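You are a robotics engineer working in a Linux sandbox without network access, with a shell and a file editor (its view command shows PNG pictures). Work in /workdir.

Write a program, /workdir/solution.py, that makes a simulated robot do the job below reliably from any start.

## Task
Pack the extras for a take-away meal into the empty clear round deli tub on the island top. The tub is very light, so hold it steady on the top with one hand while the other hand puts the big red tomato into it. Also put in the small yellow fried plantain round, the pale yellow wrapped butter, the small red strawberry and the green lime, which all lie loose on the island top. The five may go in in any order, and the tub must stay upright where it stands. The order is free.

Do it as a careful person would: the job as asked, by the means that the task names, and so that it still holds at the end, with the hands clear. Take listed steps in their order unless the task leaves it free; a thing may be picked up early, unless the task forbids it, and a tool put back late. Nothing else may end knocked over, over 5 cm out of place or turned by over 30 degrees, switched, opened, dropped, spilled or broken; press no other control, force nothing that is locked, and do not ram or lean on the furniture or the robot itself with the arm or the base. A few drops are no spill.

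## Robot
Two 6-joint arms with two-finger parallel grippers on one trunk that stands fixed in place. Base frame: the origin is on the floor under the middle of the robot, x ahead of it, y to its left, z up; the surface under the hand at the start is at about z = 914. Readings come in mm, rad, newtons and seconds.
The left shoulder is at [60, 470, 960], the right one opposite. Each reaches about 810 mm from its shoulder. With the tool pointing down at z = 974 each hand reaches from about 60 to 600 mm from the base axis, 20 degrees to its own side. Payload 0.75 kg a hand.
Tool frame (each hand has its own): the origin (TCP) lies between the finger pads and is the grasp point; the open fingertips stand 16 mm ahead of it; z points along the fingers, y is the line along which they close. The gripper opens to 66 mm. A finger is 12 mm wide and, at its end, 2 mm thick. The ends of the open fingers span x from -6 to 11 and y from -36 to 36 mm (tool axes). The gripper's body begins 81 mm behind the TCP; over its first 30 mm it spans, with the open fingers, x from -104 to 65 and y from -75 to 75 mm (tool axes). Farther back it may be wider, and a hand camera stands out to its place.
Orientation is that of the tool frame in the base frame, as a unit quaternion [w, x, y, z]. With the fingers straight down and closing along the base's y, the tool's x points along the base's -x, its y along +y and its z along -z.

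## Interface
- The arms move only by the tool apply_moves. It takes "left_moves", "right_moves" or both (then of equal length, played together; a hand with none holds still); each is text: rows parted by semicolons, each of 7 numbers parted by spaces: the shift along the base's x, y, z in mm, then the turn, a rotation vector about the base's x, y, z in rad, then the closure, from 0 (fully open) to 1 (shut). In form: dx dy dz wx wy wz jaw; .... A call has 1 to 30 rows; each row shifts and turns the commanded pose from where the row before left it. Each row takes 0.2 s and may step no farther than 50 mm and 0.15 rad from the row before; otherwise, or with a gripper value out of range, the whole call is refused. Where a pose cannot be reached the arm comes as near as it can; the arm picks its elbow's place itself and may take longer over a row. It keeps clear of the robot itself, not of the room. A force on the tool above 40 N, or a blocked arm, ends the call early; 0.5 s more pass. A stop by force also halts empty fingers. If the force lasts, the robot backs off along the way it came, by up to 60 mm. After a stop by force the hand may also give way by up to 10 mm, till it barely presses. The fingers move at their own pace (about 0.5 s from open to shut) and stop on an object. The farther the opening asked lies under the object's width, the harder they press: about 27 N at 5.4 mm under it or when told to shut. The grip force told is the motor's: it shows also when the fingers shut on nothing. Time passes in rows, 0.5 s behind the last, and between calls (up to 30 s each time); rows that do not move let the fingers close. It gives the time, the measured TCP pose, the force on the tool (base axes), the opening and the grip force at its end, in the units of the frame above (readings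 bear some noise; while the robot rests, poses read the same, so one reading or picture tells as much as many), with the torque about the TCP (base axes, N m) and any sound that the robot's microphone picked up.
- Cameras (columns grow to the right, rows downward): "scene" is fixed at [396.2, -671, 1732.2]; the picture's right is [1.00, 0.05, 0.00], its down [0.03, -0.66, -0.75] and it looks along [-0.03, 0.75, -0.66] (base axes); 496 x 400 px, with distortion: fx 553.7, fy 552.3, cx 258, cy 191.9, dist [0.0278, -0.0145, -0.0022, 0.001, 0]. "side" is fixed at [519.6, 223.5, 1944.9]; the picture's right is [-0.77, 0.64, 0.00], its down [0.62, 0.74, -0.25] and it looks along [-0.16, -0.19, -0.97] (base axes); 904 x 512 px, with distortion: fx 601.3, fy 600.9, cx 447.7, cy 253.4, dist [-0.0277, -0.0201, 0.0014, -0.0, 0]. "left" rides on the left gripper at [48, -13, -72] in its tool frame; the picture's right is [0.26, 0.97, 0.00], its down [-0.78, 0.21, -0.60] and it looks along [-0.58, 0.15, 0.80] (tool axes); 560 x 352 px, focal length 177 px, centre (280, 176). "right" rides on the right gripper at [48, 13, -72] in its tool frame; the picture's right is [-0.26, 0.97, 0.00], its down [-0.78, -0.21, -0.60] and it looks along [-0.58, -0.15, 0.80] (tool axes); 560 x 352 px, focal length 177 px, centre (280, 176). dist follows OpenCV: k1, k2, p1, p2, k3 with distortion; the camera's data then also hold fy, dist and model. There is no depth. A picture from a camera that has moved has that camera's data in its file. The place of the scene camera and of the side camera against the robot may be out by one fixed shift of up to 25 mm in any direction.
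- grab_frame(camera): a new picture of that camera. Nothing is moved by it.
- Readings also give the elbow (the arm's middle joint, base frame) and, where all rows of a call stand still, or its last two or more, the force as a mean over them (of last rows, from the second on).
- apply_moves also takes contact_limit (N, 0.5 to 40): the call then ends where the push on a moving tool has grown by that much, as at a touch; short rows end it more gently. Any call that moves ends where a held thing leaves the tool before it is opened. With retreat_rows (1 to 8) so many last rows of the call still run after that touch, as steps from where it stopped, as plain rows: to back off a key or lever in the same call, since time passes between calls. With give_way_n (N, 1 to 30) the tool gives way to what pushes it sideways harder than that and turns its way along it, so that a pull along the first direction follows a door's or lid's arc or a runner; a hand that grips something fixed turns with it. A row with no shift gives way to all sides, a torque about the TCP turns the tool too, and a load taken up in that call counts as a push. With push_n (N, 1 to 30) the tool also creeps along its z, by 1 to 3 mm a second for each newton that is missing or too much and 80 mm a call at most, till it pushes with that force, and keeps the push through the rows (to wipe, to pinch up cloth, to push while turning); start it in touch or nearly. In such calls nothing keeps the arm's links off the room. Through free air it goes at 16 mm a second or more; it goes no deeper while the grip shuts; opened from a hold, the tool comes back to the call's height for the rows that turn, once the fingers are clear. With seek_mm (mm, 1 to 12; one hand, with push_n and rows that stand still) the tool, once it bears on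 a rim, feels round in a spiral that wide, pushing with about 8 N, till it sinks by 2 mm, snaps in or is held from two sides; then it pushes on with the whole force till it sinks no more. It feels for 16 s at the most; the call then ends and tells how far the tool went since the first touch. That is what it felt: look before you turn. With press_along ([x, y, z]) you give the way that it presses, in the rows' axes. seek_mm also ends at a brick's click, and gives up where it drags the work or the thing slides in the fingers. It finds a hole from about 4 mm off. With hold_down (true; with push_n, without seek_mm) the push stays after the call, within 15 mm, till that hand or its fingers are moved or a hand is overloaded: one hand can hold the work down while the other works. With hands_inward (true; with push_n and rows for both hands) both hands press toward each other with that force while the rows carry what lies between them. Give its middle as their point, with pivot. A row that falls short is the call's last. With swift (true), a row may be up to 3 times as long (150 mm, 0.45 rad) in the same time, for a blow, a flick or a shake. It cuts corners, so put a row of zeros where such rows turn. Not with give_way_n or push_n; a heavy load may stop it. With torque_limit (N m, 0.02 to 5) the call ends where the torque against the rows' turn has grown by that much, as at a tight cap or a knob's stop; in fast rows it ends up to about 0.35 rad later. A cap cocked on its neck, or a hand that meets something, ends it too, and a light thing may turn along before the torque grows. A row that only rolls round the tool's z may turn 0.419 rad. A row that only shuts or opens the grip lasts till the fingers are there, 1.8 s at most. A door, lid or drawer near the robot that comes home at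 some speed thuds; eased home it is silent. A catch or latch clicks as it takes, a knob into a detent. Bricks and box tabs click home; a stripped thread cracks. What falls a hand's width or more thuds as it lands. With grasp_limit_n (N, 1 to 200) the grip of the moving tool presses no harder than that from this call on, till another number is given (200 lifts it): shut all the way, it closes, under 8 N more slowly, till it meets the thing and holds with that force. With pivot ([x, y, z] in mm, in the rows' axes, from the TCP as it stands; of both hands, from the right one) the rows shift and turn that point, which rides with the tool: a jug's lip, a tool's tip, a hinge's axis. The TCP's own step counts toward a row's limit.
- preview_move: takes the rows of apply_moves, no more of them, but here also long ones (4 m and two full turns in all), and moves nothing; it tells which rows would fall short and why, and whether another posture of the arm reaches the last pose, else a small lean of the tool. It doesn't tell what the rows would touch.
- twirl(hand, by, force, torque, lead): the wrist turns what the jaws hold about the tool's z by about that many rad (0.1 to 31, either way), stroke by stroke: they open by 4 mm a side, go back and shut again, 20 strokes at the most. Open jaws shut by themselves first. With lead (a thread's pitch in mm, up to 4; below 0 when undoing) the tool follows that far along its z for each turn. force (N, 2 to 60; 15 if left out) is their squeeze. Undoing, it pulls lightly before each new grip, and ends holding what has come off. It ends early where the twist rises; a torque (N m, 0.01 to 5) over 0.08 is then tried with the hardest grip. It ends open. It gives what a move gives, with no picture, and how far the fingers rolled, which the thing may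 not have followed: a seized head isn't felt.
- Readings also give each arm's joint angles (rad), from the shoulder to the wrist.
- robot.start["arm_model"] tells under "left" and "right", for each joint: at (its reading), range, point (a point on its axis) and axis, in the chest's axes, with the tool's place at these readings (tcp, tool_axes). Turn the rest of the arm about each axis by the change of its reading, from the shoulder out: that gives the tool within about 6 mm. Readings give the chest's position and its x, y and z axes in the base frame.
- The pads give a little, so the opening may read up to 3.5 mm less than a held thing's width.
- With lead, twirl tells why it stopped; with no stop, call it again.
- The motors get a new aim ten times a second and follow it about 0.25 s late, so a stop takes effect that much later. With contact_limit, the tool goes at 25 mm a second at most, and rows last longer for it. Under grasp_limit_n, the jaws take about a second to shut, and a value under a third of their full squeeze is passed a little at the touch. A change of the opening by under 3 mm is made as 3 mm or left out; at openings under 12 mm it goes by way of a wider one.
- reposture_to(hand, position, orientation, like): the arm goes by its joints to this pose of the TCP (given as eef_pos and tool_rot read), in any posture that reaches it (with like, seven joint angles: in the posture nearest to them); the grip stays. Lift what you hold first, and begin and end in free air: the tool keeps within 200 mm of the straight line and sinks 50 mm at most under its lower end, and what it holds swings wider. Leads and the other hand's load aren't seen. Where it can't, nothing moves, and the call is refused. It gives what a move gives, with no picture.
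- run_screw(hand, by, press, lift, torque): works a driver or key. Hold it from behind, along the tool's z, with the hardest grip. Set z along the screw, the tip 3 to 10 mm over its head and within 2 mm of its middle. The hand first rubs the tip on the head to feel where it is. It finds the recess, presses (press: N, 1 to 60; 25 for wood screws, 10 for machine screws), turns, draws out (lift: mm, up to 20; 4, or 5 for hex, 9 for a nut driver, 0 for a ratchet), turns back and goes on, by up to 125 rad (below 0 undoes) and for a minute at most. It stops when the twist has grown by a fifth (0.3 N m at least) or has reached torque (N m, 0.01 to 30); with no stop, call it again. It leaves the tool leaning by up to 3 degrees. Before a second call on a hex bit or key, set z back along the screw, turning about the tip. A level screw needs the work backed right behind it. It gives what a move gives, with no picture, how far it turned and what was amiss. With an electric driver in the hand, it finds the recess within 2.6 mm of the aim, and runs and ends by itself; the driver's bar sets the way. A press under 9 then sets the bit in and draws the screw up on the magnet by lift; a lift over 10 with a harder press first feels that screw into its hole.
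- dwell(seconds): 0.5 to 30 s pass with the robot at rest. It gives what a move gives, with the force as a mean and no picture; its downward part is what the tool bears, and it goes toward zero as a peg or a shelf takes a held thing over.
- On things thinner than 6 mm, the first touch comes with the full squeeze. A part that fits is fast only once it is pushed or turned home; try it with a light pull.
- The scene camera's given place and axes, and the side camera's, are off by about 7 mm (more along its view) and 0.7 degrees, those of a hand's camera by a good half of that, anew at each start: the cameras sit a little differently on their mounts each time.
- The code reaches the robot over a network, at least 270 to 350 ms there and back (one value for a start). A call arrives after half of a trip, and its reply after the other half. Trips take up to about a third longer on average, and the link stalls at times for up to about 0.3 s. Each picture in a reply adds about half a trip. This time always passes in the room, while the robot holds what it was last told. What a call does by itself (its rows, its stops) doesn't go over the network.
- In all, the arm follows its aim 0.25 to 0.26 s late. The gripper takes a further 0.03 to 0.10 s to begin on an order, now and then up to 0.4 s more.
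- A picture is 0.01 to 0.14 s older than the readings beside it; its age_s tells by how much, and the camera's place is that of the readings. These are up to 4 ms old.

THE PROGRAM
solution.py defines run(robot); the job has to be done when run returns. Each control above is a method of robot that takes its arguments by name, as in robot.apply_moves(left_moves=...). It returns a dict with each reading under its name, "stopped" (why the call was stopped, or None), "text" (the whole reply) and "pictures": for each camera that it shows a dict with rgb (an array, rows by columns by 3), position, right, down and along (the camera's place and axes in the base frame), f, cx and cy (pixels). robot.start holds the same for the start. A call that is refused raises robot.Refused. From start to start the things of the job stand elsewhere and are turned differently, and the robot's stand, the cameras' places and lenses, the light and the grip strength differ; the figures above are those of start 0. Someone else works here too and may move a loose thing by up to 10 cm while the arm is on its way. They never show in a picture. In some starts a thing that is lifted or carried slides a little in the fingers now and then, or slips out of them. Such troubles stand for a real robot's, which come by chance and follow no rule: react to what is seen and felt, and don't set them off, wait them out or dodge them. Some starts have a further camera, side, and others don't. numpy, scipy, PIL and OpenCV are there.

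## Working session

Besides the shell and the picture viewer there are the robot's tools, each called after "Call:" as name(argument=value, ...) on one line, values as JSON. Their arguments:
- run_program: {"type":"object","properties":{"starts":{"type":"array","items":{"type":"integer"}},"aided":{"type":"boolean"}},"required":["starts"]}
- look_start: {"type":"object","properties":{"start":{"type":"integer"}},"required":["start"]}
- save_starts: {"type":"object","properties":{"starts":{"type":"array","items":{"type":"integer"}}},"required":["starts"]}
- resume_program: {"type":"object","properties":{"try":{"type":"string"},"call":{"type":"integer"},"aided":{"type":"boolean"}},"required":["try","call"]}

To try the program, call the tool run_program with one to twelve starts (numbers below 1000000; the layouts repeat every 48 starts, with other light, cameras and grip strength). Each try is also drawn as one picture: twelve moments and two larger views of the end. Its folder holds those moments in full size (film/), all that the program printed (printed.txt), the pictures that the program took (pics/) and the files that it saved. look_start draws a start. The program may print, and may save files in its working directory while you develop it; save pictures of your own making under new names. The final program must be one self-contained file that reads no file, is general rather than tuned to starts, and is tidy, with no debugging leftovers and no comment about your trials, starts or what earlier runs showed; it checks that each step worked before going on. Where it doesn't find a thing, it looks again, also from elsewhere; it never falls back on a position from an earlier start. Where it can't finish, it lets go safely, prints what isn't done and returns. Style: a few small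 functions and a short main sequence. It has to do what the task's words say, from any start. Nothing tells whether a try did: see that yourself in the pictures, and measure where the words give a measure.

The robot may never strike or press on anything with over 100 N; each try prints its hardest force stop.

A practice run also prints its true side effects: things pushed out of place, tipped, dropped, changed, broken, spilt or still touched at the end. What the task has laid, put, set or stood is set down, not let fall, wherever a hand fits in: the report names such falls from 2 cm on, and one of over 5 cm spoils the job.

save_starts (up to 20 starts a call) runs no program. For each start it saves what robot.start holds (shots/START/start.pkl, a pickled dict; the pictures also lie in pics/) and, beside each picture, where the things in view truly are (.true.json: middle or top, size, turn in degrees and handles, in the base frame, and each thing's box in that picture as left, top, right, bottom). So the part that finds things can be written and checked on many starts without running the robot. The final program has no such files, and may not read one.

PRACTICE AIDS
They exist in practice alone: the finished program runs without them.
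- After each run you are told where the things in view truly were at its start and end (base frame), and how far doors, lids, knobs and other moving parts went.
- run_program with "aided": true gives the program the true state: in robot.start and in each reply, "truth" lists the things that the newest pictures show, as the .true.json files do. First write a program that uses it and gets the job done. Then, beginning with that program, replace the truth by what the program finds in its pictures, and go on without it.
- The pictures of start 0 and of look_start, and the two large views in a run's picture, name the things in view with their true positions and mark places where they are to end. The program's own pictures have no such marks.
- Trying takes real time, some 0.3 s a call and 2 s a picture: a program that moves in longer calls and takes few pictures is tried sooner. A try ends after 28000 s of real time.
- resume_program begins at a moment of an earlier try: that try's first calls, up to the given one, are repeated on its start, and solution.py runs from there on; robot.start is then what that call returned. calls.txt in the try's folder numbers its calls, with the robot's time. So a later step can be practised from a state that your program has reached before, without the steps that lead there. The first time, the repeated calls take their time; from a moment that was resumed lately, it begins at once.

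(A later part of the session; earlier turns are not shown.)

View /tmp/m.png

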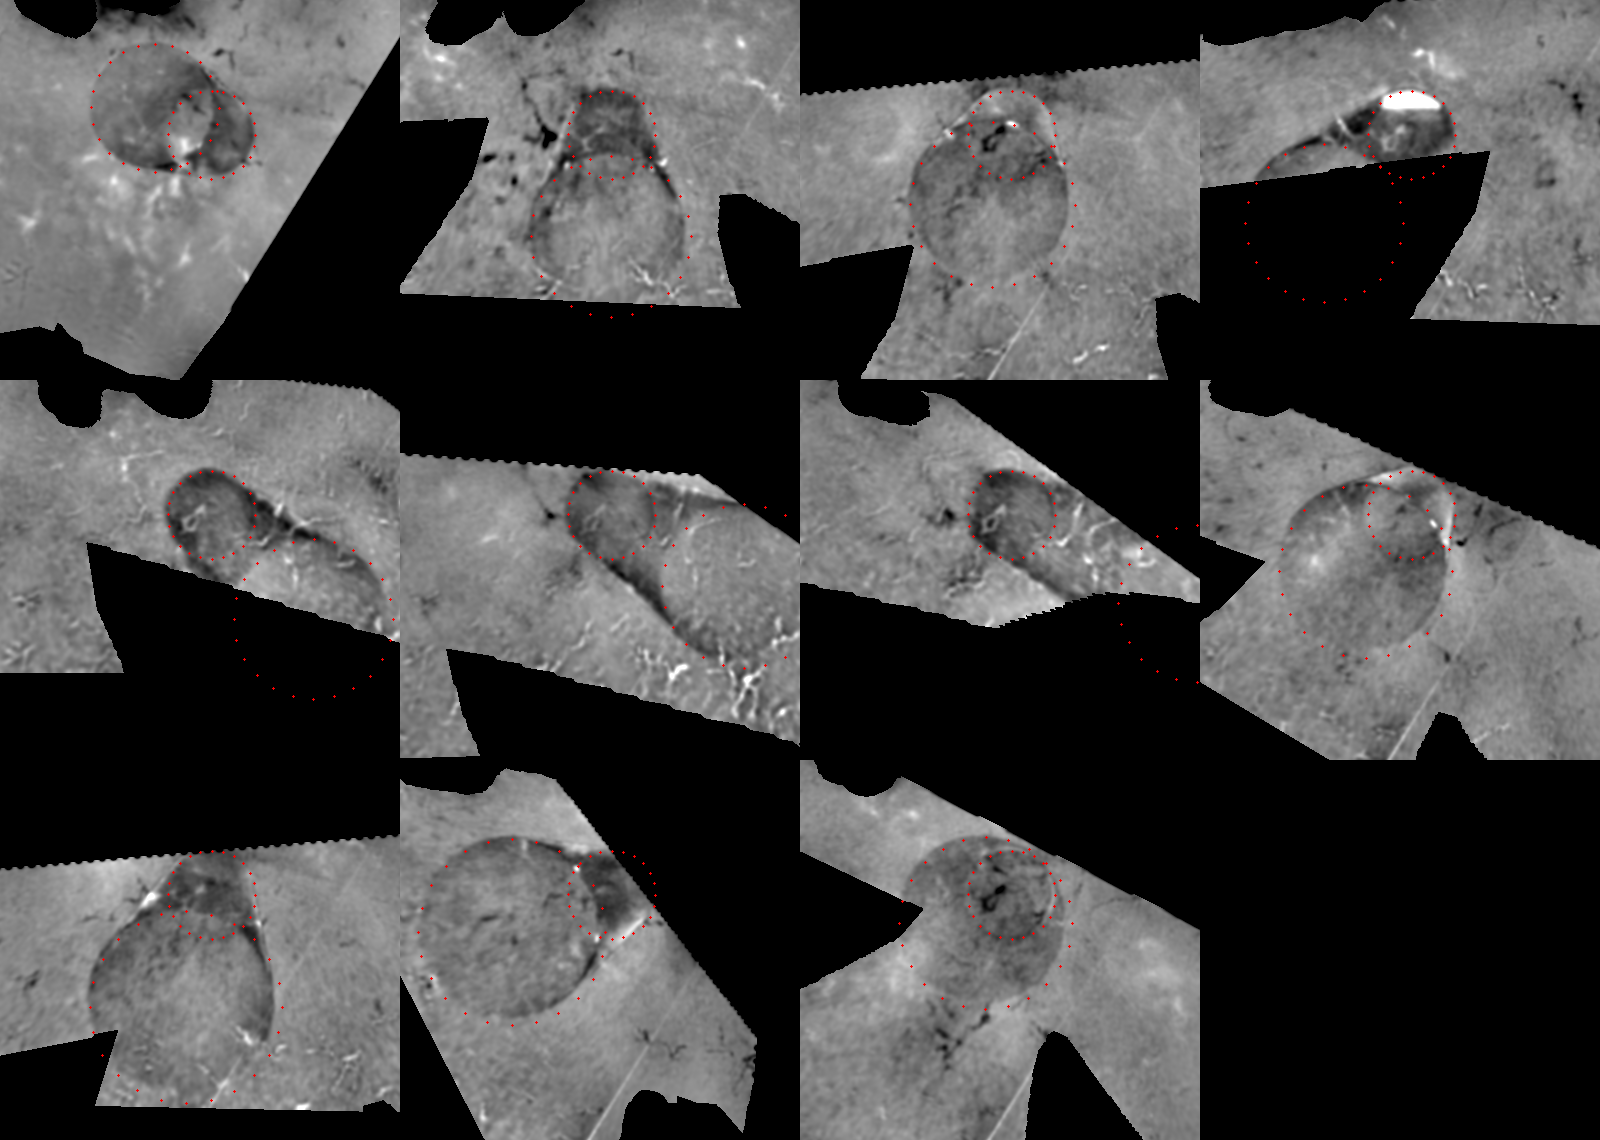

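```bash
cd /workdir; ls -la . dev runs; cat dev/core.py
```

```text
.:
total 48
drwxr-xr-x  7 agent agent  4096 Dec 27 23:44 .
drwxr-xr-x 22 root  root   4096 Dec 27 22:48 ..
drwxr-xr-x  2 agent agent  4096 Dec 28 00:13 dev
-rw-r--r--  1 agent agent     0 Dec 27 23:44 head.txt
drwxr-xr-x  2 agent agent  4096 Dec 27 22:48 pics
drwxr-xr-x  6 agent agent  4096 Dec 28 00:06 runs
drwxr-xr-x 62 agent agent  4096 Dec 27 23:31 shots
-rw-r--r--  1 agent agent 17882 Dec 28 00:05 solution.py
drwxr-xr-x  3 agent agent  4096 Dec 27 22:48 start0

dev:
total 96
drwxr-xr-x 2 agent agent  4096 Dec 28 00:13 .
drwxr-xr-x 7 agent agent  4096 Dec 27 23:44 ..
-rw-r--r-- 1 agent agent   575 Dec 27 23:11 a.py
-rw-r--r-- 1 agent agent  1338 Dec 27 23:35 b.py
-rw-r--r-- 1 agent agent   384 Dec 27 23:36 c.py
-rw-r--r-- 1 agent agent   319 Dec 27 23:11 common.py
-rw-r--r-- 1 agent agent 14569 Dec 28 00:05 core.py
-rw-r--r-- 1 agent agent  1463 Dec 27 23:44 kin.py
-rw-r--r-- 1 agent agent   438 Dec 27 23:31 m.py
-rw-r--r-- 1 agent agent   889 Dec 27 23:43 t1.py
-rw-r--r-- 1 agent agent   553 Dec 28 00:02 t2.py
-rw-r--r-- 1 agent agent   897 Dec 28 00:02 t3.py
-rw-r--r-- 1 agent agent   794 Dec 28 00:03 t4.py
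-rw-r--r-- 1 agent agent  1343 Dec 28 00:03 t5.py
-rw-r--r-- 1 agent agent  1280 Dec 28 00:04 t6.py
-rw-r--r-- 1 agent agent  1143 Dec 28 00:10 t7.py
-rw-r--r-- 1 agent agent  1160 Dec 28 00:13 t8.py
-rw-r--r-- 1 agent agent   861 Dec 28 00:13 t9.py
-rw-r--r-- 1 agent agent   619 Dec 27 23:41 v.py
-rw-r--r-- 1 agent agent  4662 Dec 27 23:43 vis.py

runs:
total 24
drwxr-xr-x 6 agent agent 4096 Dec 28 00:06 .
drwxr-xr-x 7 agent agent 4096 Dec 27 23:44 ..
drwxr-xr-x 4 agent agent 4096 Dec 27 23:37 004_start0
drwxr-xr-x 4 agent agent 4096 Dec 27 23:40 005_start0
drwxr-xr-x 4 agent agent 4096 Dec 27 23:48 006_start8
drwxr-xr-x 4 agent agent 4096 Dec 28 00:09 007_start15
import cv2
import numpy as np
from scipy.optimize import least_squares
from scipy.spatial.transform import Rotation

TOP = 914.0                                   # height of the island top
MAP_X, MAP_Y, MAP_ROWS, MAP_COLS = 150, -650, 700, 1300   # the map: 1 mm a cell, rows along x
UP = np.array([0.0, 0.0, 1.0])


# ---------------------------------------------------------------- geometry

def turn(vector):
    return Rotation.from_rotvec(vector).as_matrix()


def turn_of(matrix):
    return Rotation.from_matrix(matrix).as_rotvec()


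def pose(place, axes):
    result = np.eye(4)
    result[:3, :3], result[:3, 3] = axes, place
    return result


def shifted(frame, shift):
    return pose(frame[:3, 3] + shift, frame[:3, :3])


def placed(frame, points):
    return points @ frame[:3, :3].T + frame[:3, 3]


def tool_axes(heading, lean, roll=0.0):
    """Fingers down, leaned toward a heading and rolled about themselves."""
    return turn(heading * UP) @ turn([0, -lean, 0]) @ np.diag([-1.0, 1.0, -1.0]) @ turn(roll * UP)


# ---------------------------------------------------------------- pictures

def blurred(image, mask, sigma):
    return cv2.GaussianBlur(image * mask, (0, 0), sigma) / (cv2.GaussianBlur(mask, (0, 0), sigma) + 1e-4)


class View:
    """A picture, its camera's pose and what each pixel shows."""

    def __init__(self, picture):
        self.lens = np.array([[picture["f"], 0, picture["cx"] - 0.5],
                              [0, picture.get("fy", picture["f"]), picture["cy"] - 0.5], [0, 0, 1]])
        self.rgb = cv2.undistort(np.ascontiguousarray(picture["rgb"]), self.lens,
                                 np.array(picture.get("dist", [0] * 5), float))
        axes = turn(turn_of(np.c_[picture["right"], picture["down"], picture["along"]]))
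        self.pose = pose(picture["position"], axes)
        soft = cv2.GaussianBlur(self.rgb.astype(np.float32), (0, 0), 0.9)
        level = soft.mean(2)
        low, high = np.percentile(level[level > 0.5 * np.percentile(level, 95)], [30, 80])
        white = np.median(soft[(level >= low) & (level <= high)], 0)
        self.light, self.a, self.b = cv2.split(cv2.cvtColor(np.minimum(0.75 * soft / white, 1), cv2.COLOR_RGB2LAB))
        self.chroma = np.hypot(self.a, self.b)
        self.hue = np.degrees(np.arctan2(self.b, self.a))
        self.dark = cv2.morphologyEx(np.uint8((self.light < 42) & (self.chroma < 14)), cv2.MORPH_OPEN, np.ones((5, 5)))
        coloured = cv2.morphologyEx(np.uint8((self.chroma > 13) | (self.b - self.a > 7)), cv2.MORPH_OPEN, np.ones((3, 3)))
        self.stone = 1 - cv2.dilate(self.dark | coloured, np.ones((7, 7)))
        self.grey = np.log(self.rgb.astype(np.float32).mean(2) + 8)

    def pixels(self, points):
        seen = (points - self.pose[:3, 3]) @ self.pose[:3, :3] @ self.lens.T
        return seen[..., :2] / np.maximum(seen[..., 2:], 1e-3)

    def rays(self, pixels):
        rays = np.c_[pixels, np.ones(len(pixels))] @ np.linalg.inv(self.lens).T @ self.pose[:3, :3].T
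        return rays / np.linalg.norm(rays, axis=1)[:, None]

    def ground(self, pixels, height=TOP):
        rays = self.rays(pixels)
        return self.pose[:3, 3] + rays * (height - self.pose[2, 3]) / rays[:, 2:]

    def flat(self, step=1):
        """The picture laid onto the top as map cells, and a weight for each cell."""
        x, y = np.ogrid[MAP_X:MAP_X + MAP_ROWS:step, MAP_Y:MAP_Y + MAP_COLS:step]
        eye, axes = self.pose[:3, 3], self.pose[:3, :3]
        warp = self.lens @ axes.T @ np.c_[[0, step, 0], [step, 0, 0], [MAP_X, MAP_Y, TOP] - eye]
        grey, stone = (cv2.warpPerspective(image, warp, (y.size, x.size), flags=cv2.INTER_LINEAR | cv2.WARP_INVERSE_MAP)
                       for image in (self.grey, self.stone))
        depth = (x - eye[0]) * axes[0, 2] + (y - eye[1]) * axes[1, 2] + (TOP - eye[2]) * axes[2, 2]
        grain = depth ** 2 / self.lens[0, 0] / (eye[2] - TOP)
        usable = (depth > 10) & (grain < 5) & (np.hypot(x - eye[0], y - eye[1]) < 3 * (eye[2] - TOP))
        return grey, np.float32(stone * usable / np.maximum(grain, 1.5) ** 2)


def match_patches(image, mask, reference, known, half, reach, stride):
    """Cells of the image and where their patches lie in the reference."""
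    size = 2 * half + 1
    enough = (cv2.blur(mask, (size, size)) > 0.8) & (cv2.blur(known, (size, size)) > 0.5)
    padded = np.pad(reference, reach)
    pairs = []
    for i, j in np.argwhere(enough[half:-half:stride, half:-half:stride]) * stride:
        fit = cv2.matchTemplate(padded[i:i + size + 2 * reach, j:j + size + 2 * reach],
                                image[i:i + size, j:j + size], cv2.TM_CCORR_NORMED)
        _, best, _, (u, v) = cv2.minMaxLoc(fit)
        if best > 0.55 and 0 < u < 2 * reach and 0 < v < 2 * reach:
            before, after = fit[[v - 1, v], [u, u - 1]], fit[[v + 1, v], [u, u + 1]]
            peak = np.array([v, u]) + (after - before) / (2 * (2 * best - after - before) + 1e-9)
            pairs.append([[i, j], [i, j] + peak - reach])
    return np.reshape(pairs, (-1, 2, 2)) + half


def nudged(frame, change):
    return pose(frame[:3, 3] + change[:3], turn(change[3:] / 200) @ frame[:3, :3])


class TopMap:
    """The veins of the stone top, by which any picture of it can be placed."""

    def __init__(self):
        self.total = np.zeros((MAP_ROWS, MAP_COLS), np.float32)
        self.weight = np.zeros((MAP_ROWS, MAP_COLS), np.float32)

    def add(self, view):
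        grey, weight = view.flat()
        mask = np.float32(weight > 0)
        weight = weight * cv2.blur(mask, (15, 15)) ** 4
        self.total += weight * (grey - blurred(grey, mask, 25))
        self.weight += weight
        self.known = np.float32(self.weight > 0)
        self.grey = self.total / (self.weight + 1e-9)
        self.veins = (blurred(self.grey, self.known, 1.2) - blurred(self.grey, self.known, 6)) * self.known

    def place(self, view, doubt=90):
        """Correct the view's pose; gives its matched pixels and their places, or None."""
        guess = view.pose
        for step, half, reach, stride, slack in ((2, 12, doubt // 2, 8, 5.0), (1, 18, 10, 16, 1.5), (1, 16, 4, 14, 1.0)):
            grey, weight = view.flat(step)
            mask = np.float32(weight > 0)
            veins = (blurred(grey, mask, max(1.2 / step, 0.9)) - blurred(grey, mask, 6 / step)) * mask
            reference = cv2.resize(self.veins, None, fx=1 / step, fy=1 / step, interpolation=cv2.INTER_AREA)
            pairs = match_patches(veins, mask, reference, self.known[::step, ::step], half, reach, stride)
            pairs = step * pairs + [MAP_X, MAP_Y]
            agree = cv2.findHomography(pairs[:, 0], pairs[:, 1], cv2.RANSAC, slack)[1] if len(pairs) > 11 else None
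            if agree is None or agree.sum() < (12 if step > 1 else 30):
                view.pose = guess
                return None
            seen, places = np.insert(pairs[agree.ravel() > 0], 2, TOP, axis=2).transpose(1, 0, 2)
            pixels, before = view.pixels(seen), view.pose

            def misfit(change):
                view.pose = nudged(before, change)
                return np.r_[(view.ground(pixels) - places)[:, :2].ravel(), change / 40]

            misfit(least_squares(misfit, np.zeros(6), loss="soft_l1", f_scale=0.5).x)
        return pixels, places


def adjust(scene, views, matches, read_places):
    """Fit the scene camera's pose so that the hand views agree with it and with the arms' readings."""
    pairs = [(pixels[::1 + len(pixels) // 120], scene.pixels(places[::1 + len(pixels) // 120]))
             for pixels, places in matches]
    cameras = [scene] + views
    before = [camera.pose for camera in cameras]

    def misfit(changes):
        for camera, frame, change in zip(cameras, before, changes.reshape(-1, 6)):
            camera.pose = nudged(frame, change)
        return np.concatenate([(view.ground(own) - scene.ground(other))[:, :2].ravel()
                               for view, (own, other) in zip(views, pairs)]
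                              + [(view.pose[:3, 3] - place) / 8 for view, place in zip(views, read_places)]
                              + [changes[:3] / 40])

    misfit(least_squares(misfit, np.zeros(6 * len(cameras)), loss="soft_l1").x)


# ---------------------------------------------------------------- arms

class Arm:
    """One arm: its kinematics, the lag of its soft joints and where its hand truly is."""

    JOINTS = [0, 1, 3, 4, 5, 6]
    SAG = np.array([0, 13, 44, 0, -90, 0]) * 1e-6          # rad for each mm of lever
    FRICTION = np.array([3, 3, 6, 3, 6, 3.5]) * 1e-3       # rad
    LOAD_FRICTION = np.array([0, 25, 15, 0, 0, 0]) * 1e-6  # rad for each mm of lever

    def __init__(self, robot, side):
        self.robot, self.side = robot, side
        model, chest = robot.start["arm_model"][side], np.array(robot.start["chest position"])
        self.home, self.limits, self.points, self.axes = (
            np.array(model[key])[self.JOINTS] for key in ("at", "range", "point", "axis"))
        self.points = self.points + chest
        self.shoulder = self.points[1]
        self.home_pose = pose(model["tcp"] + chest, turn(turn_of(np.transpose(model["tool_axes"]))))
        self.slack = np.zeros(6)
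        self.jaw = 0.0
        self.error = np.eye(4)
        self.note(robot.start)
        first = View(robot.start["pictures"][side])
        self.mount = np.linalg.inv(self.read) @ first.pose
        self.brightest = first.rgb.max(2)
        self.fit_mount(first)

    def note(self, reply):
        axes = Rotation.from_quat(np.roll(reply[self.side + "_tool_rot"], -1)).as_matrix()
        self.read = pose(reply[self.side + "_eef_pos"], axes)
        self.joints = self.solve(self.read, np.array(reply[self.side + "_joint angles"])[self.JOINTS])[0]
        self.width = reply[self.side + "_gripper_width"]
        self.stopped = reply["stopped"]
        self.reply = reply

    @property
    def pose(self):
        return pose(self.read[:3, 3] + self.error[:3, 3], self.read[:3, :3] @ self.error[:3, :3])

    def forward(self, joints):
        frame, axes, points = np.eye(4), [], []
        for spin, axis, point in zip(turn(self.axes * (joints - self.home)[:, None]), self.axes, self.points):
            axes.append(frame[:3, :3] @ axis)
            points.append(placed(frame, point))
            frame = frame @ pose(point - spin @ point, spin)
        frame = frame @ self.home_pose
        return frame, np.vstack([np.cross(axes, frame[:3, 3] - points).T, 200 * np.transpose(axes)])

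    def solve(self, target, joints):
        for _ in range(40):
            frame, jacobian = self.forward(joints)
            miss = np.r_[target[:3, 3] - frame[:3, 3], 200 * turn_of(target[:3, :3] @ frame[:3, :3].T)]
            if np.abs(miss).max() < 0.02:
                break
            step = np.linalg.solve(jacobian.T @ jacobian + 4 * np.eye(6), jacobian.T @ miss)
            joints = np.clip(joints + step * min(1, 0.3 / np.abs(step).max()), *self.limits.T)
        return joints, np.abs(miss).max()

    def aim(self, joints, slack):
        """The command that leaves the soft joints at these angles."""
        lever = self.forward(joints)[1][2]
        return self.forward(joints + self.SAG * lever + slack * (self.FRICTION + self.LOAD_FRICTION * np.abs(lever)))[0]

    def move(self, *targets, pace=30.0):
        """Go straight from pose to pose, by so many mm a row."""
        joints, frame, rows = self.joints, self.read, []
        aim = self.aim(joints, self.slack)
        for target in targets:
            shift = target[:3, 3] - self.error[:3, 3] - frame[:3, 3]
            spin = turn_of(target[:3, :3] @ self.error[:3, :3].T @ frame[:3, :3].T)
            count = int(max(np.linalg.norm(shift) / pace, np.linalg.norm(spin) / 0.1)) + 1
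            for _ in range(count):
                frame = pose(frame[:3, 3] + shift / count, turn(spin / count) @ frame[:3, :3])
                before, joints = joints, self.solve(frame, joints)[0]
                self.slack = np.clip(self.slack + (joints - before) / 0.003, -1, 1)
                before, aim = aim, self.aim(joints, self.slack)
                rows.append(np.r_[aim[:3, 3] - before[:3, 3], turn_of(aim[:3, :3] @ before[:3, :3].T)])
        return self.send(rows)

    def send(self, rows, **options):
        lines = []
        for row in rows:
            parts = int(max(np.linalg.norm(row[:3]) / 49, np.linalg.norm(row[3:]) / 0.145)) + 1
            lines += [" ".join(f"{value:.5f}" for value in (*row / parts, self.jaw))] * parts
        for first in range(0, len(lines), 30):
            self.note(self.robot.apply_moves(**{self.side + "_moves": ";".join(lines[first:first + 30])}, **options))
            if self.stopped:
                return False
        return True

    def grip(self, width, force=None):
        self.jaw = float(np.clip(1 - width / 66, 0, 1))
        self.send([np.zeros(6)], **({"grasp_limit_n": force} if force else {}))

    def fit_mount(self, view):
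        """Place the camera on the hand by the corners of the open fingertips."""
        self.brightest = np.maximum(self.brightest, view.rgb.max(2))
        near = np.sign(self.mount[1, 3])
        tips = np.array([[8, 33.5 * near, 16], [8, -33.5 * near, 16]])
        before, view.pose = view.pose, self.mount
        found = []
        for pixel, way in zip(view.pixels(tips), ([-near, -1], [0.3 * near, -1])):
            corner = np.int32(pixel) - 22
            patch = cv2.resize(self.brightest[corner[1]:corner[1] + 44, corner[0]:corner[0] + 44], None, fx=4, fy=4)
            _, labels, stats, _ = cv2.connectedComponentsWithStats(np.uint8(patch < np.mean(np.percentile(patch, [3, 70]))))
            finger = np.argwhere(labels == 1 + stats[1:, 4].argmax())[:, ::-1]
            found.append(corner + (finger[finger @ way > (finger @ way).max() - 1.5].mean(0) + 0.5) / 4 - 0.5)
        rays = view.rays(np.array(found))
        across = np.eye(3) - rays[:, :, None] * rays[:, None, :]
        self.mount = pose(np.linalg.solve(across.sum(0), np.einsum("nij,nj->i", across, tips)), self.mount[:3, :3])
        view.pose = before

    def snap(self):
        view = View(self.robot.grab_frame(camera=self.side)["pictures"][self.side])
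        if self.width > 65.5:
            self.fit_mount(view)
        view.pose = self.pose @ self.mount
        return view

    def trust(self, view):
        hand = view.pose @ np.linalg.inv(self.mount)
        self.error = pose(hand[:3, 3] - self.read[:3, 3], self.read[:3, :3].T @ hand[:3, :3])
```

```bash
cd /workdir; diff <(head -n $(wc -l < dev/core.py) solution.py) dev/core.py && tail -n +$(( $(wc -l < dev/core.py) + 1 )) solution.py; cat dev/common.py; cat dev/t8.py; cat shots/0/pics/000_scene.true.json | head -c 3000
```

```text
import pickle,time
def run(robot):
    np.set_printoptions(precision=1,suppress=True,linewidth=200)
    T={t['name']:np.array(t['centre']) for t in robot.start['truth']}
    L,Rr=Arm(robot,'left'),Arm(robot,'right')
    print(L.mount[:3,3],Rr.mount[:3,3])
    scene=View(robot.start['pictures']['scene']); top=TopMap(); top.add(scene)
    views,matches,reads=[],[],[]; log=[]
    def head(arm,p): d=np.array(p)-arm.shoulder[:len(p)]; return np.arctan2(d[1],d[0])
    def go(arm,*t,**k):
        arm.move(*t,**k); e=arm.pose[:3,3]-t[-1][:3,3]; print(arm.side,'go',t[-1][:3,3],'err',e,np.degrees(turn_of(arm.pose[:3,:3]@t[-1][:3,:3].T)),arm.stopped,arm.reply[arm.side+'_contact_force'])
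    for arm,sg in ((L,1),(Rr,-1)):
        for p,lean in (((300,120*sg,1130),0.45),((400,160*sg,1110),0.5),((330,340*sg,1130),0.4)):
            go(arm,pose(p,tool_axes(-0.2*sg,lean)))
            v=arm.snap(); rd=(arm.read@arm.mount)[:3,3]; m=top.place(v)
            if m: arm.trust(v); views.append(v); matches.append(m); reads.append(rd)
            print('  ',m and len(m[0]),arm.error[:3,3],np.degrees(turn_of(arm.error[:3,:3])),arm.mount[:3,3])
    t0=time.time(); p0=scene.pose.copy(); adjust(scene,views,matches,reads); print('adjust',time.time()-t0,scene.pose[:3,3]-p0[:3,3],[v.pose[:3,3]-r for v,r in zip(views,reads)])
    top=TopMap()
    for v in [scene]+views: top.add(v); log.append(('survey',v.rgb,v.lens,v.pose))
    def look(arm,tag):
        v=arm.snap(); t0=time.time(); m=top.place(v,50)
        if m: arm.trust(v); log.append((tag,v.rgb,v.lens,v.pose))
        print('  look',tag,m and len(m[0]),arm.error[:3,3],np.degrees(turn_of(arm.error[:3,:3])),'%.1fs'%(time.time()-t0))
    def around(arm,name,specs):
        c=T[name]
        for dh,lean,dist in specs:
            h=head(arm,c)+dh; A=tool_axes(h,lean)
            # camera looks at c through the upper band
            d=A@np.array([-0.12,0,1.]); cam=c-d*dist; p=cam-A@arm.mount[:3,3]
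            tgt=pose(p,A); hi=pose([p[0],p[1],max(p[2],1030)],A)
            q,miss=arm.solve(tgt,arm.joints)
            if miss>1 or q[4]<0.3: print('skip',name,dh,lean); continue
            cur=arm.pose.copy(); cur[2,3]=max(cur[2,3],1030)
            go(arm,cur,hi,tgt); look(arm,name)
    around(L,'empty deli tub',[(0,0.5,220),(0.5,0.7,220),(-0.5,0.7,220),(0,1.0,220),(0,0.25,200)])
    around(L,'tomato',[(0,0.0,150),(0,0.9,170)])
    go(L,pose((330,330,1100),tool_axes(0,0.3)))
    # fingers before the scene camera
    c=scene.pose; P=c[:3,3]+c[:3,2]*370; print(P)
    z=-c[:3,0] if c[0,0]<0 else c[:3,0]
    go(L,pose((400,330,1230),tool_axes(0,0.9)))
    for roll in (0,np.pi/2):
        y=np.cross(c[:3,2],z); y=y*np.sign(y[1]) ; A=np.c_[np.cross(y,z),y,z]@turn(-roll*UP)
        go(L,pose(P+z*30,A)); v=View(robot.grab_frame(camera='scene')['pictures']['scene']); log.append(('fingers',v.rgb,v.lens,scene.pose,L.pose))
    go(L,pose((400,330,1230),tool_axes(0,0.9)),pose((300,400,1150),tool_axes(0,0.2)))
    around(Rr,'wrapped butter',[(0,0,150),(0,0.5,160),(0.7,0.7,160),(-0.7,0.7,160),(0,1.0,170),(-1.0,0.9,170)])
    around(Rr,'lime',[(0,0,130)])
    around(Rr,'hulled strawberry',[(0,0,130),(0,0.9,150)])
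    around(Rr,'fried plantain round',[(0,0.1,130)])
    pickle.dump((log,robot.start['truth'],top.grey,top.weight),open('log.pkl','wb'))
import pickle, json, numpy as np, cv2, os, glob
def load(s):
    st=pickle.load(open(f'/workdir/shots/{s}/start.pkl','rb'))
    tr=json.load(open(f'/workdir/shots/{s}/pics/000_scene.true.json'))['things']
    return st,tr
def starts():
    return sorted(int(os.path.basename(d)) for d in glob.glob('/workdir/shots/*'))
from core import *
import pickle
np.set_printoptions(precision=1,suppress=True,linewidth=200)
log,truth,grey,weight=pickle.load(open('/workdir/runs/007_start15/log.pkl','rb'))
def mk(l):
    K,P=l[2],l[3]
    return View(dict(rgb=l[1],f=K[0,0],fy=K[1,1],cx=K[0,2]+.5,cy=K[1,2]+.5,position=P[:3,3],right=P[:3,0],down=P[:3,1],along=P[:3,2]))
V=[(l[0],mk(l)) for l in log if l[0]!='fingers']
top=TopMap()
for t,v in V:
    if t in('survey','empty deli tub'): top.add(v)
ims=[]
for t,v in V:
    if t not in('survey','empty deli tub'): continue
    g,w=v.flat(); m=np.float32((w>0)&(top.weight>1.5*w))
    d=blurred(g-top.grey,m,1.5)-blurred(g-top.grey,m,40)
    im=cv2.cvtColor((np.clip(128+d*900,0,255)*m).astype(np.uint8),cv2.COLOR_GRAY2BGR)
    a=np.linspace(0,6.28,24,endpoint=False)
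    for r,z in ((56,992),(44,914)):
        P=np.c_[465+r*np.cos(a),122+r*np.sin(a),np.full(len(a),z)]; G=v.ground(v.pixels(P))
        for x,y,_ in G: cv2.circle(im,(int(y-MAP_Y),int(x-MAP_X)),1,(0,0,255),-1)
    ims.append(im[180:560,560:960])
while len(ims)%4: ims.append(ims[0]*0)
cv2.imwrite('/tmp/m.png',np.vstack([np.hstack(ims[i:i+4]) for i in range(0,len(ims),4)]))
{"time_s": 0.0, "things": [{"name": "empty deli tub", "centre": [529.0, 170.0, 953.0], "size": [112.0, 112.0, 78.0], "yaw": 136.0, "tilt": 0, "foot_top_z": [914.0, 992.0], "box": [312, 173, 369, 235]}, {"name": "tomato", "centre": [384.0, 342.0, 938.0], "size": [60.0, 58.0, 51.0], "yaw": 67.0, "tilt": 7, "foot_top_z": [908.0, 968.0], "box": [256, 145, 282, 172]}, {"name": "fried plantain round", "centre": [392.0, 190.0, 928.0], "size": [38.0, 38.0, 28.0], "yaw": -23.0, "tilt": 0, "foot_top_z": [914.0, 942.0], "box": [262, 195, 280, 215]}, {"name": "wrapped butter", "centre": [456.0, 34.0, 945.0], "size": [75.0, 50.0, 62.0], "yaw": 88.0, "tilt": 0, "foot_top_z": [914.0, 976.0], "box": [289, 237, 316, 280]}, {"name": "hulled strawberry", "centre": [407.0, -147.0, 927.0], "size": [27.0, 27.0, 27.0], "yaw": -29.0, "tilt": 0, "foot_top_z": [914.0, 941.0], "box": [266, 339, 283, 356]}, {"name": "lime", "centre": [509.0, -140.0, 933.0], "size": [45.0, 53.0, 45.0], "yaw": -121.0, "tilt": 40, "foot_top_z": [895.0, 971.0], "box": [324, 329, 352, 357]}, {"name": "lid", "centre": [598.0, -475.0, 1032.0], "size": [106.0, 106.0, 10.0], "yaw": 180.0, "tilt": 0, "foot_top_z": [1027.0, 1037.0]}, {"name": "yogurt tub", "centre": [598.0, -475.0, 974.0], "size": [98.0, 98.0, 119.0], "yaw": 180.0, "tilt": 0, "foot_top_z": [914.0, 1033.0]}, {"name": "empty blue sachet", "centre": [510.0, -665.0, 925.0], "size": [85.0, 70.0,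 22.0], "yaw": -150.0, "tilt": 0, "foot_top_z": [914.0, 936.0]}, {"name": "lid", "centre": [683.0, -393.0, 1113.0], "size": [37.0, 37.0, 16.0], "yaw": -170.0, "tilt": 0, "foot_top_z": [1105.0, 1121.0]}, {"name": "vacuum flask lid", "centre": [684.0, -558.0, 1071.0], "size": [86.0, 93.0, 30.0], "yaw": 155.0, "tilt": 0, "foot_top_z": [1056.0, 1086.0]}, {"name": "folded salmon slice", "centre": [517.0, -771.0, 981.0], "size": [59.0, 48.0, 20.0], "yaw": 85.0, "tilt": 17, "foot_top_z": [961.0, 1002.0]}, {"name": "oil bottle", "centre": [683.0, -393.0, 1016.0], "size": [60.0, 60.0, 204.0], "yaw": -170.0, "tilt": 0, "foot_top_z": [914.0, 1118.0]}, {"name": "vacuum flask", "centre": [685.0, -555.0, 989.0], "size": [116.0, 116.0, 150.0], "yaw": 155.0, "tilt": 0, "foot_top_z": [914.0, 1064.0]}, {"name": "folded salmon slice", "centre": [523.0, -788.0, 965.0], "size": [53.0, 48.0, 20.0], "yaw": 116.0, "tilt": 9, "foot_top_z": [951.0, 980.0]}, {"name": "folded salmon slice", "centre": [441.0, -841.0, 981.0], "size": [53.0, 48.0, 20.0], "yaw": 164.0, "tilt": 30, "foot_top_z": [956.0, 1007.0]}]}
```

View /workdir/start0/pics/000_scene.png

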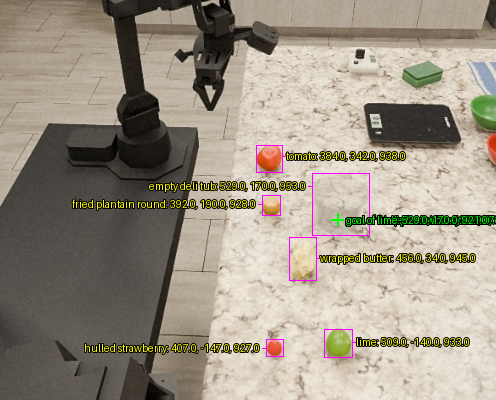

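View /workdir/runs/007_start15/film.png

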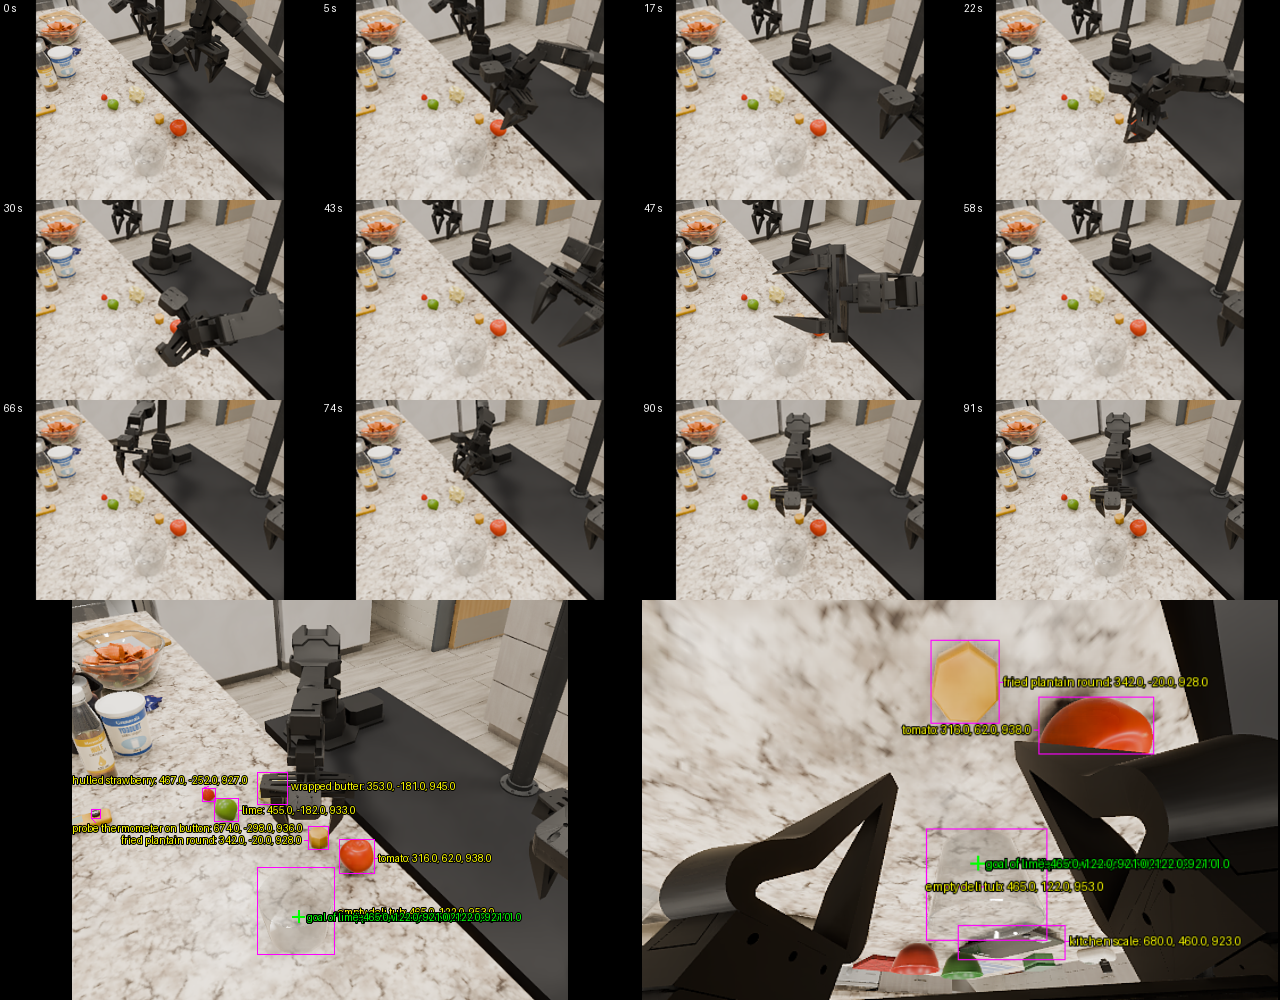

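```bash
cd /workdir/dev; cat /workdir/runs/007_start15/printed.txt | head -80; ls /workdir/runs/007_start15/pics | head -60; cat m.py
```

```text
[ 42.9 -11.4 -73.4] [ 49.5  16.8 -78.7]
left go [ 300.  120. 1130.] err [-1.4 -0.6 -1.1] [ 0.7  0.7 -0.2] None [7.0, -16.4, 10.5]
   395 [ 9.7  3.6 -7.8] [-0.5  1.5  3. ] [ 43.  -11.1 -73.2]
left go [ 400.  160. 1110.] err [-0.3  2.5  1.9] [-0.7 -0.2 -0.1] None [0.7, -2.7, 7.1]
   422 [ 9.8  1.5 -7.2] [-0.5  1.8  2.4] [ 43.  -11.1 -73.2]
left go [ 330.  340. 1130.] err [-0.1 -1.2  1.5] [0.1 0.  0.2] None [9.6, -7.0, 8.6]
   238 [ 6.4 -1.6 -6. ] [0.5 1.8 2.4] [ 42.9 -11.1 -73.1]
right go [ 300. -120. 1130.] err [-1.   0.7 -2.7] [-0.1  0.5 -0.3] None [2.0, 3.4, 6.5]
   657 [ 7.2  1.7 -4.7] [-0.9 -0.1  2.7] [ 49.5  16.8 -78.6]
right go [ 400. -160. 1110.] err [ 2.2 -0.   1.6] [-0.1 -0.   0.3] None [-0.6, 0.5, 7.2]
   637 [ 7.5  1.7 -4.9] [-0.8 -0.2  3. ] [ 49.5  16.9 -78.7]
right go [ 330. -340. 1130.] err [-1.5  0.4  0.6] [-0.1 -0.  -0. ] None [8.6, 6.6, 6.2]
   611 [ 7.5  5.5 -5.6] [-1.  -0.5  3. ] [ 49.5  16.9 -78.7]
adjust 0.19085097312927246 [-10.9   2.2  -6.9] [array([ 1.9,  1.3, -5. ]), array([ 1.5,  0.7, -4.5]), array([-1.3, -2.6, -4.3]), array([-0.8, -0.5, -1.2]), array([-0.6,  0.1, -1.6]), array([-0.2,  0.7, -1.4])]
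left go [ 429.8  166.9 1089.9] err [ 1.9 -1.   0.4] [-0.4 -0.4  0.1] None [-13.0, 11.0, -7.8]
  look empty deli tub 584 [-1.  -1.1 -4.7] [0.9 1.5 1.7] 0.5s
left go [ 387.1  150.  1076. ] err [-1.6  1.7 -2. ] [0.5 0.4 0.1] None [2.5, -0.9, 5.4]
  look empty deli tub 672 [ 1.2  2.5 -6.9] [-1.2  2.   1.9] 0.6s
left go [ 446.4  202.7 1076. ] err [0.8 1.1 2. ] [-0.6  0.3 -0.5] None [-16.2, 4.5, -7.4]
  look empty deli tub 461 [-1.3 -3.7 -0.7] [ 1.1 -0.5  1.6] 0.5s
skip empty deli tub 0 1.0
left go [ 462.3  138.9 1080.7] err [ 0.1 -0.7 -2.8] [ 0.4  0.2 -0. ] None [-19.5, 17.5, -13.9]
  look empty deli tub 617 [-2.  -0.7 -3.7] [1.2 1.4 2.3] 0.5s
left go [ 338.8   46.8 1014.9] err [-0.9 -1.6  4.5] [-0.4 -0.1  0.3] None [11.4, -16.4, 8.2]
  look tomato 528 [ 0.2  1.2 -3.2] [1.4 1.5 2.6] 0.5s
skip tomato 0 0.9
left go [ 330.  330. 1100.] err [-0.7  1.4 -2.5] [ 0.8  0.3 -0.1] None [11.0, -7.8, 7.7]
[ 499.5  270.9 1302.9]
left go [ 400.  330. 1230.] err [ 0.1 -0.   1.4] [-0.6  0.2 -0.1] None [-4.4, 4.8, -10.0]
left go [ 524.9  255.  1302.9] err [ 1.2 -2.5  1.1] [ 0.8 -0.3 -0. ] None [-13.9, 2.6, -7.0]
left go [ 524.9  255.  1302.9] err [1.  0.9 0.6] [-0.3  1.2  0. ] None [-6.1, 0.0, -2.5]
left go [ 300.  400. 1150.] err [-0.8  1.4 -1.7] [-0.6  0.  -0.4] None [10.2, -5.3, 9.6]
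right go [ 387.3 -170.9 1016.3] err [ 0.3 -1.  -1.8] [0.5 0.1 0.1] None [2.0, 0.5, 5.6]
  look wrapped butter 584 [-1.7  0.5 -2.6] [-0.9 -0.2  2.5] 0.5s
right go [ 356.  -201.7 1030.9] err [-0.2 -0.5  0.5] [-0.6  0.4 -0. ] None [10.8, 10.6, 4.3]
  look wrapped butter 361 [-1.  -0.7  0.1] [-0.8 -0.6  3. ] 0.4s
right go [ 367.  -211.8 1026.8] err [ 0.6 -0.9  0.8] [0.5 0.  0. ] None [1.8, 1.7, 6.9]
  look wrapped butter 291 [-0.1 -1.   0.1] [ 0.  -0.7  3. ] 0.3s
right go [ 325.1 -200.  1026.8] err [-0.9  2.1  0.8] [ 0.4 -0.2 -0.1] None [1.1, 0.7, 6.3]
  look wrapped butter 433 [-2.  -1.9 -2.5] [-0.6  0.5  2.7] 0.4s
skip wrapped butter 0 1.0
right go [ 297.1 -185.6 1024.6] err [-1.2  0.8 -1.5] [-0.1  0.5  0.3] None [0.4, 2.3, 5.9]
  look wrapped butter 307 [-1.8 -2.6 -3.5] [-0.3  0.7  2.7] 0.4s
right go [ 492.3 -175.6  984.4] err [ 1.1 -1.7 -1. ] [-0.2 -0.2 -0.1] None [18.5, 13.4, 5.5]
  look lime 394 [-2.1 -0.2 -1.8] [-0.9 -0.4  2.5] 0.4s
right go [ 504.8 -250.8  978.4] err [ 0.8 -0.8 -3.6] [-0.4  0.3 -0.3] None [21.4, 11.7, 4.3]
  look hulled strawberry 280 [-1.9  0.5 -1.8] [-0.9 -0.4  2.4] 0.3s
skip hulled strawberry 0 0.9
right go [371.4  -4.7 982.6] err [-1.3  1.4 -3.8] [-0.3  0.3  0.4] None [17.6, 28.3, 6.8]
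  look fried plantain round 344 [-2.7 -2.  -0.8] [-0.8 -0.5  2.6] 0.4s
000_left.json
000_left.png
000_right.json
000_right.png
000_scene.json
000_scene.png
000_side.json
000_side.png
002_left.json
002_left.png
004_left.json
004_left.png
007_left.json
007_left.png
010_right.json
010_right.png
012_right.json
012_right.png
015_right.json
015_right.png
017_left.json
017_left.png
020_left.json
020_left.png
023_left.json
023_left.png
025_left.json
025_left.png
028_left.json
028_left.png
033_scene.json
033_scene.png
035_scene.json
035_scene.png
040_right.json
040_right.png
043_right.json
043_right.png
045_right.json
045_right.png
048_right.json
048_right.png
050_right.json
050_right.png
053_right.json
053_right.png
055_right.json
055_right.png
058_right.json
058_right.png
from common import *
import sys
cam=sys.argv[1]; ss=[int(a) for a in sys.argv[3:]]; nc=int(sys.argv[2])
ims=[]
for s in ss:
    st,tr=load(s)
    if cam not in st['pictures']: continue
    im=st['pictures'][cam]['rgb'][:,:,::-1].copy()
    cv2.putText(im,str(s),(5,20),0,0.7,(255,0,255),2); ims.append(im)
while len(ims)%nc: ims.append(ims[0]*0)
cv2.imwrite('/tmp/m.png',np.vstack([np.hstack(ims[i:i+nc]) for i in range(0,len(ims),nc)]))
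```

```bash
cd /workdir/dev; python3 t8.py; python3 - <<'E'
import cv2,numpy as np
ims=[cv2.imread(f'/workdir/runs/007_start15/pics/{n}_left.png') for n in ('002','004','017','020','023','025')]
cv2.imwrite('/tmp/n.png',np.vstack([np.hstack(ims[:3]),np.hstack(ims[3:])]))
E
```

```text
(no output)
```

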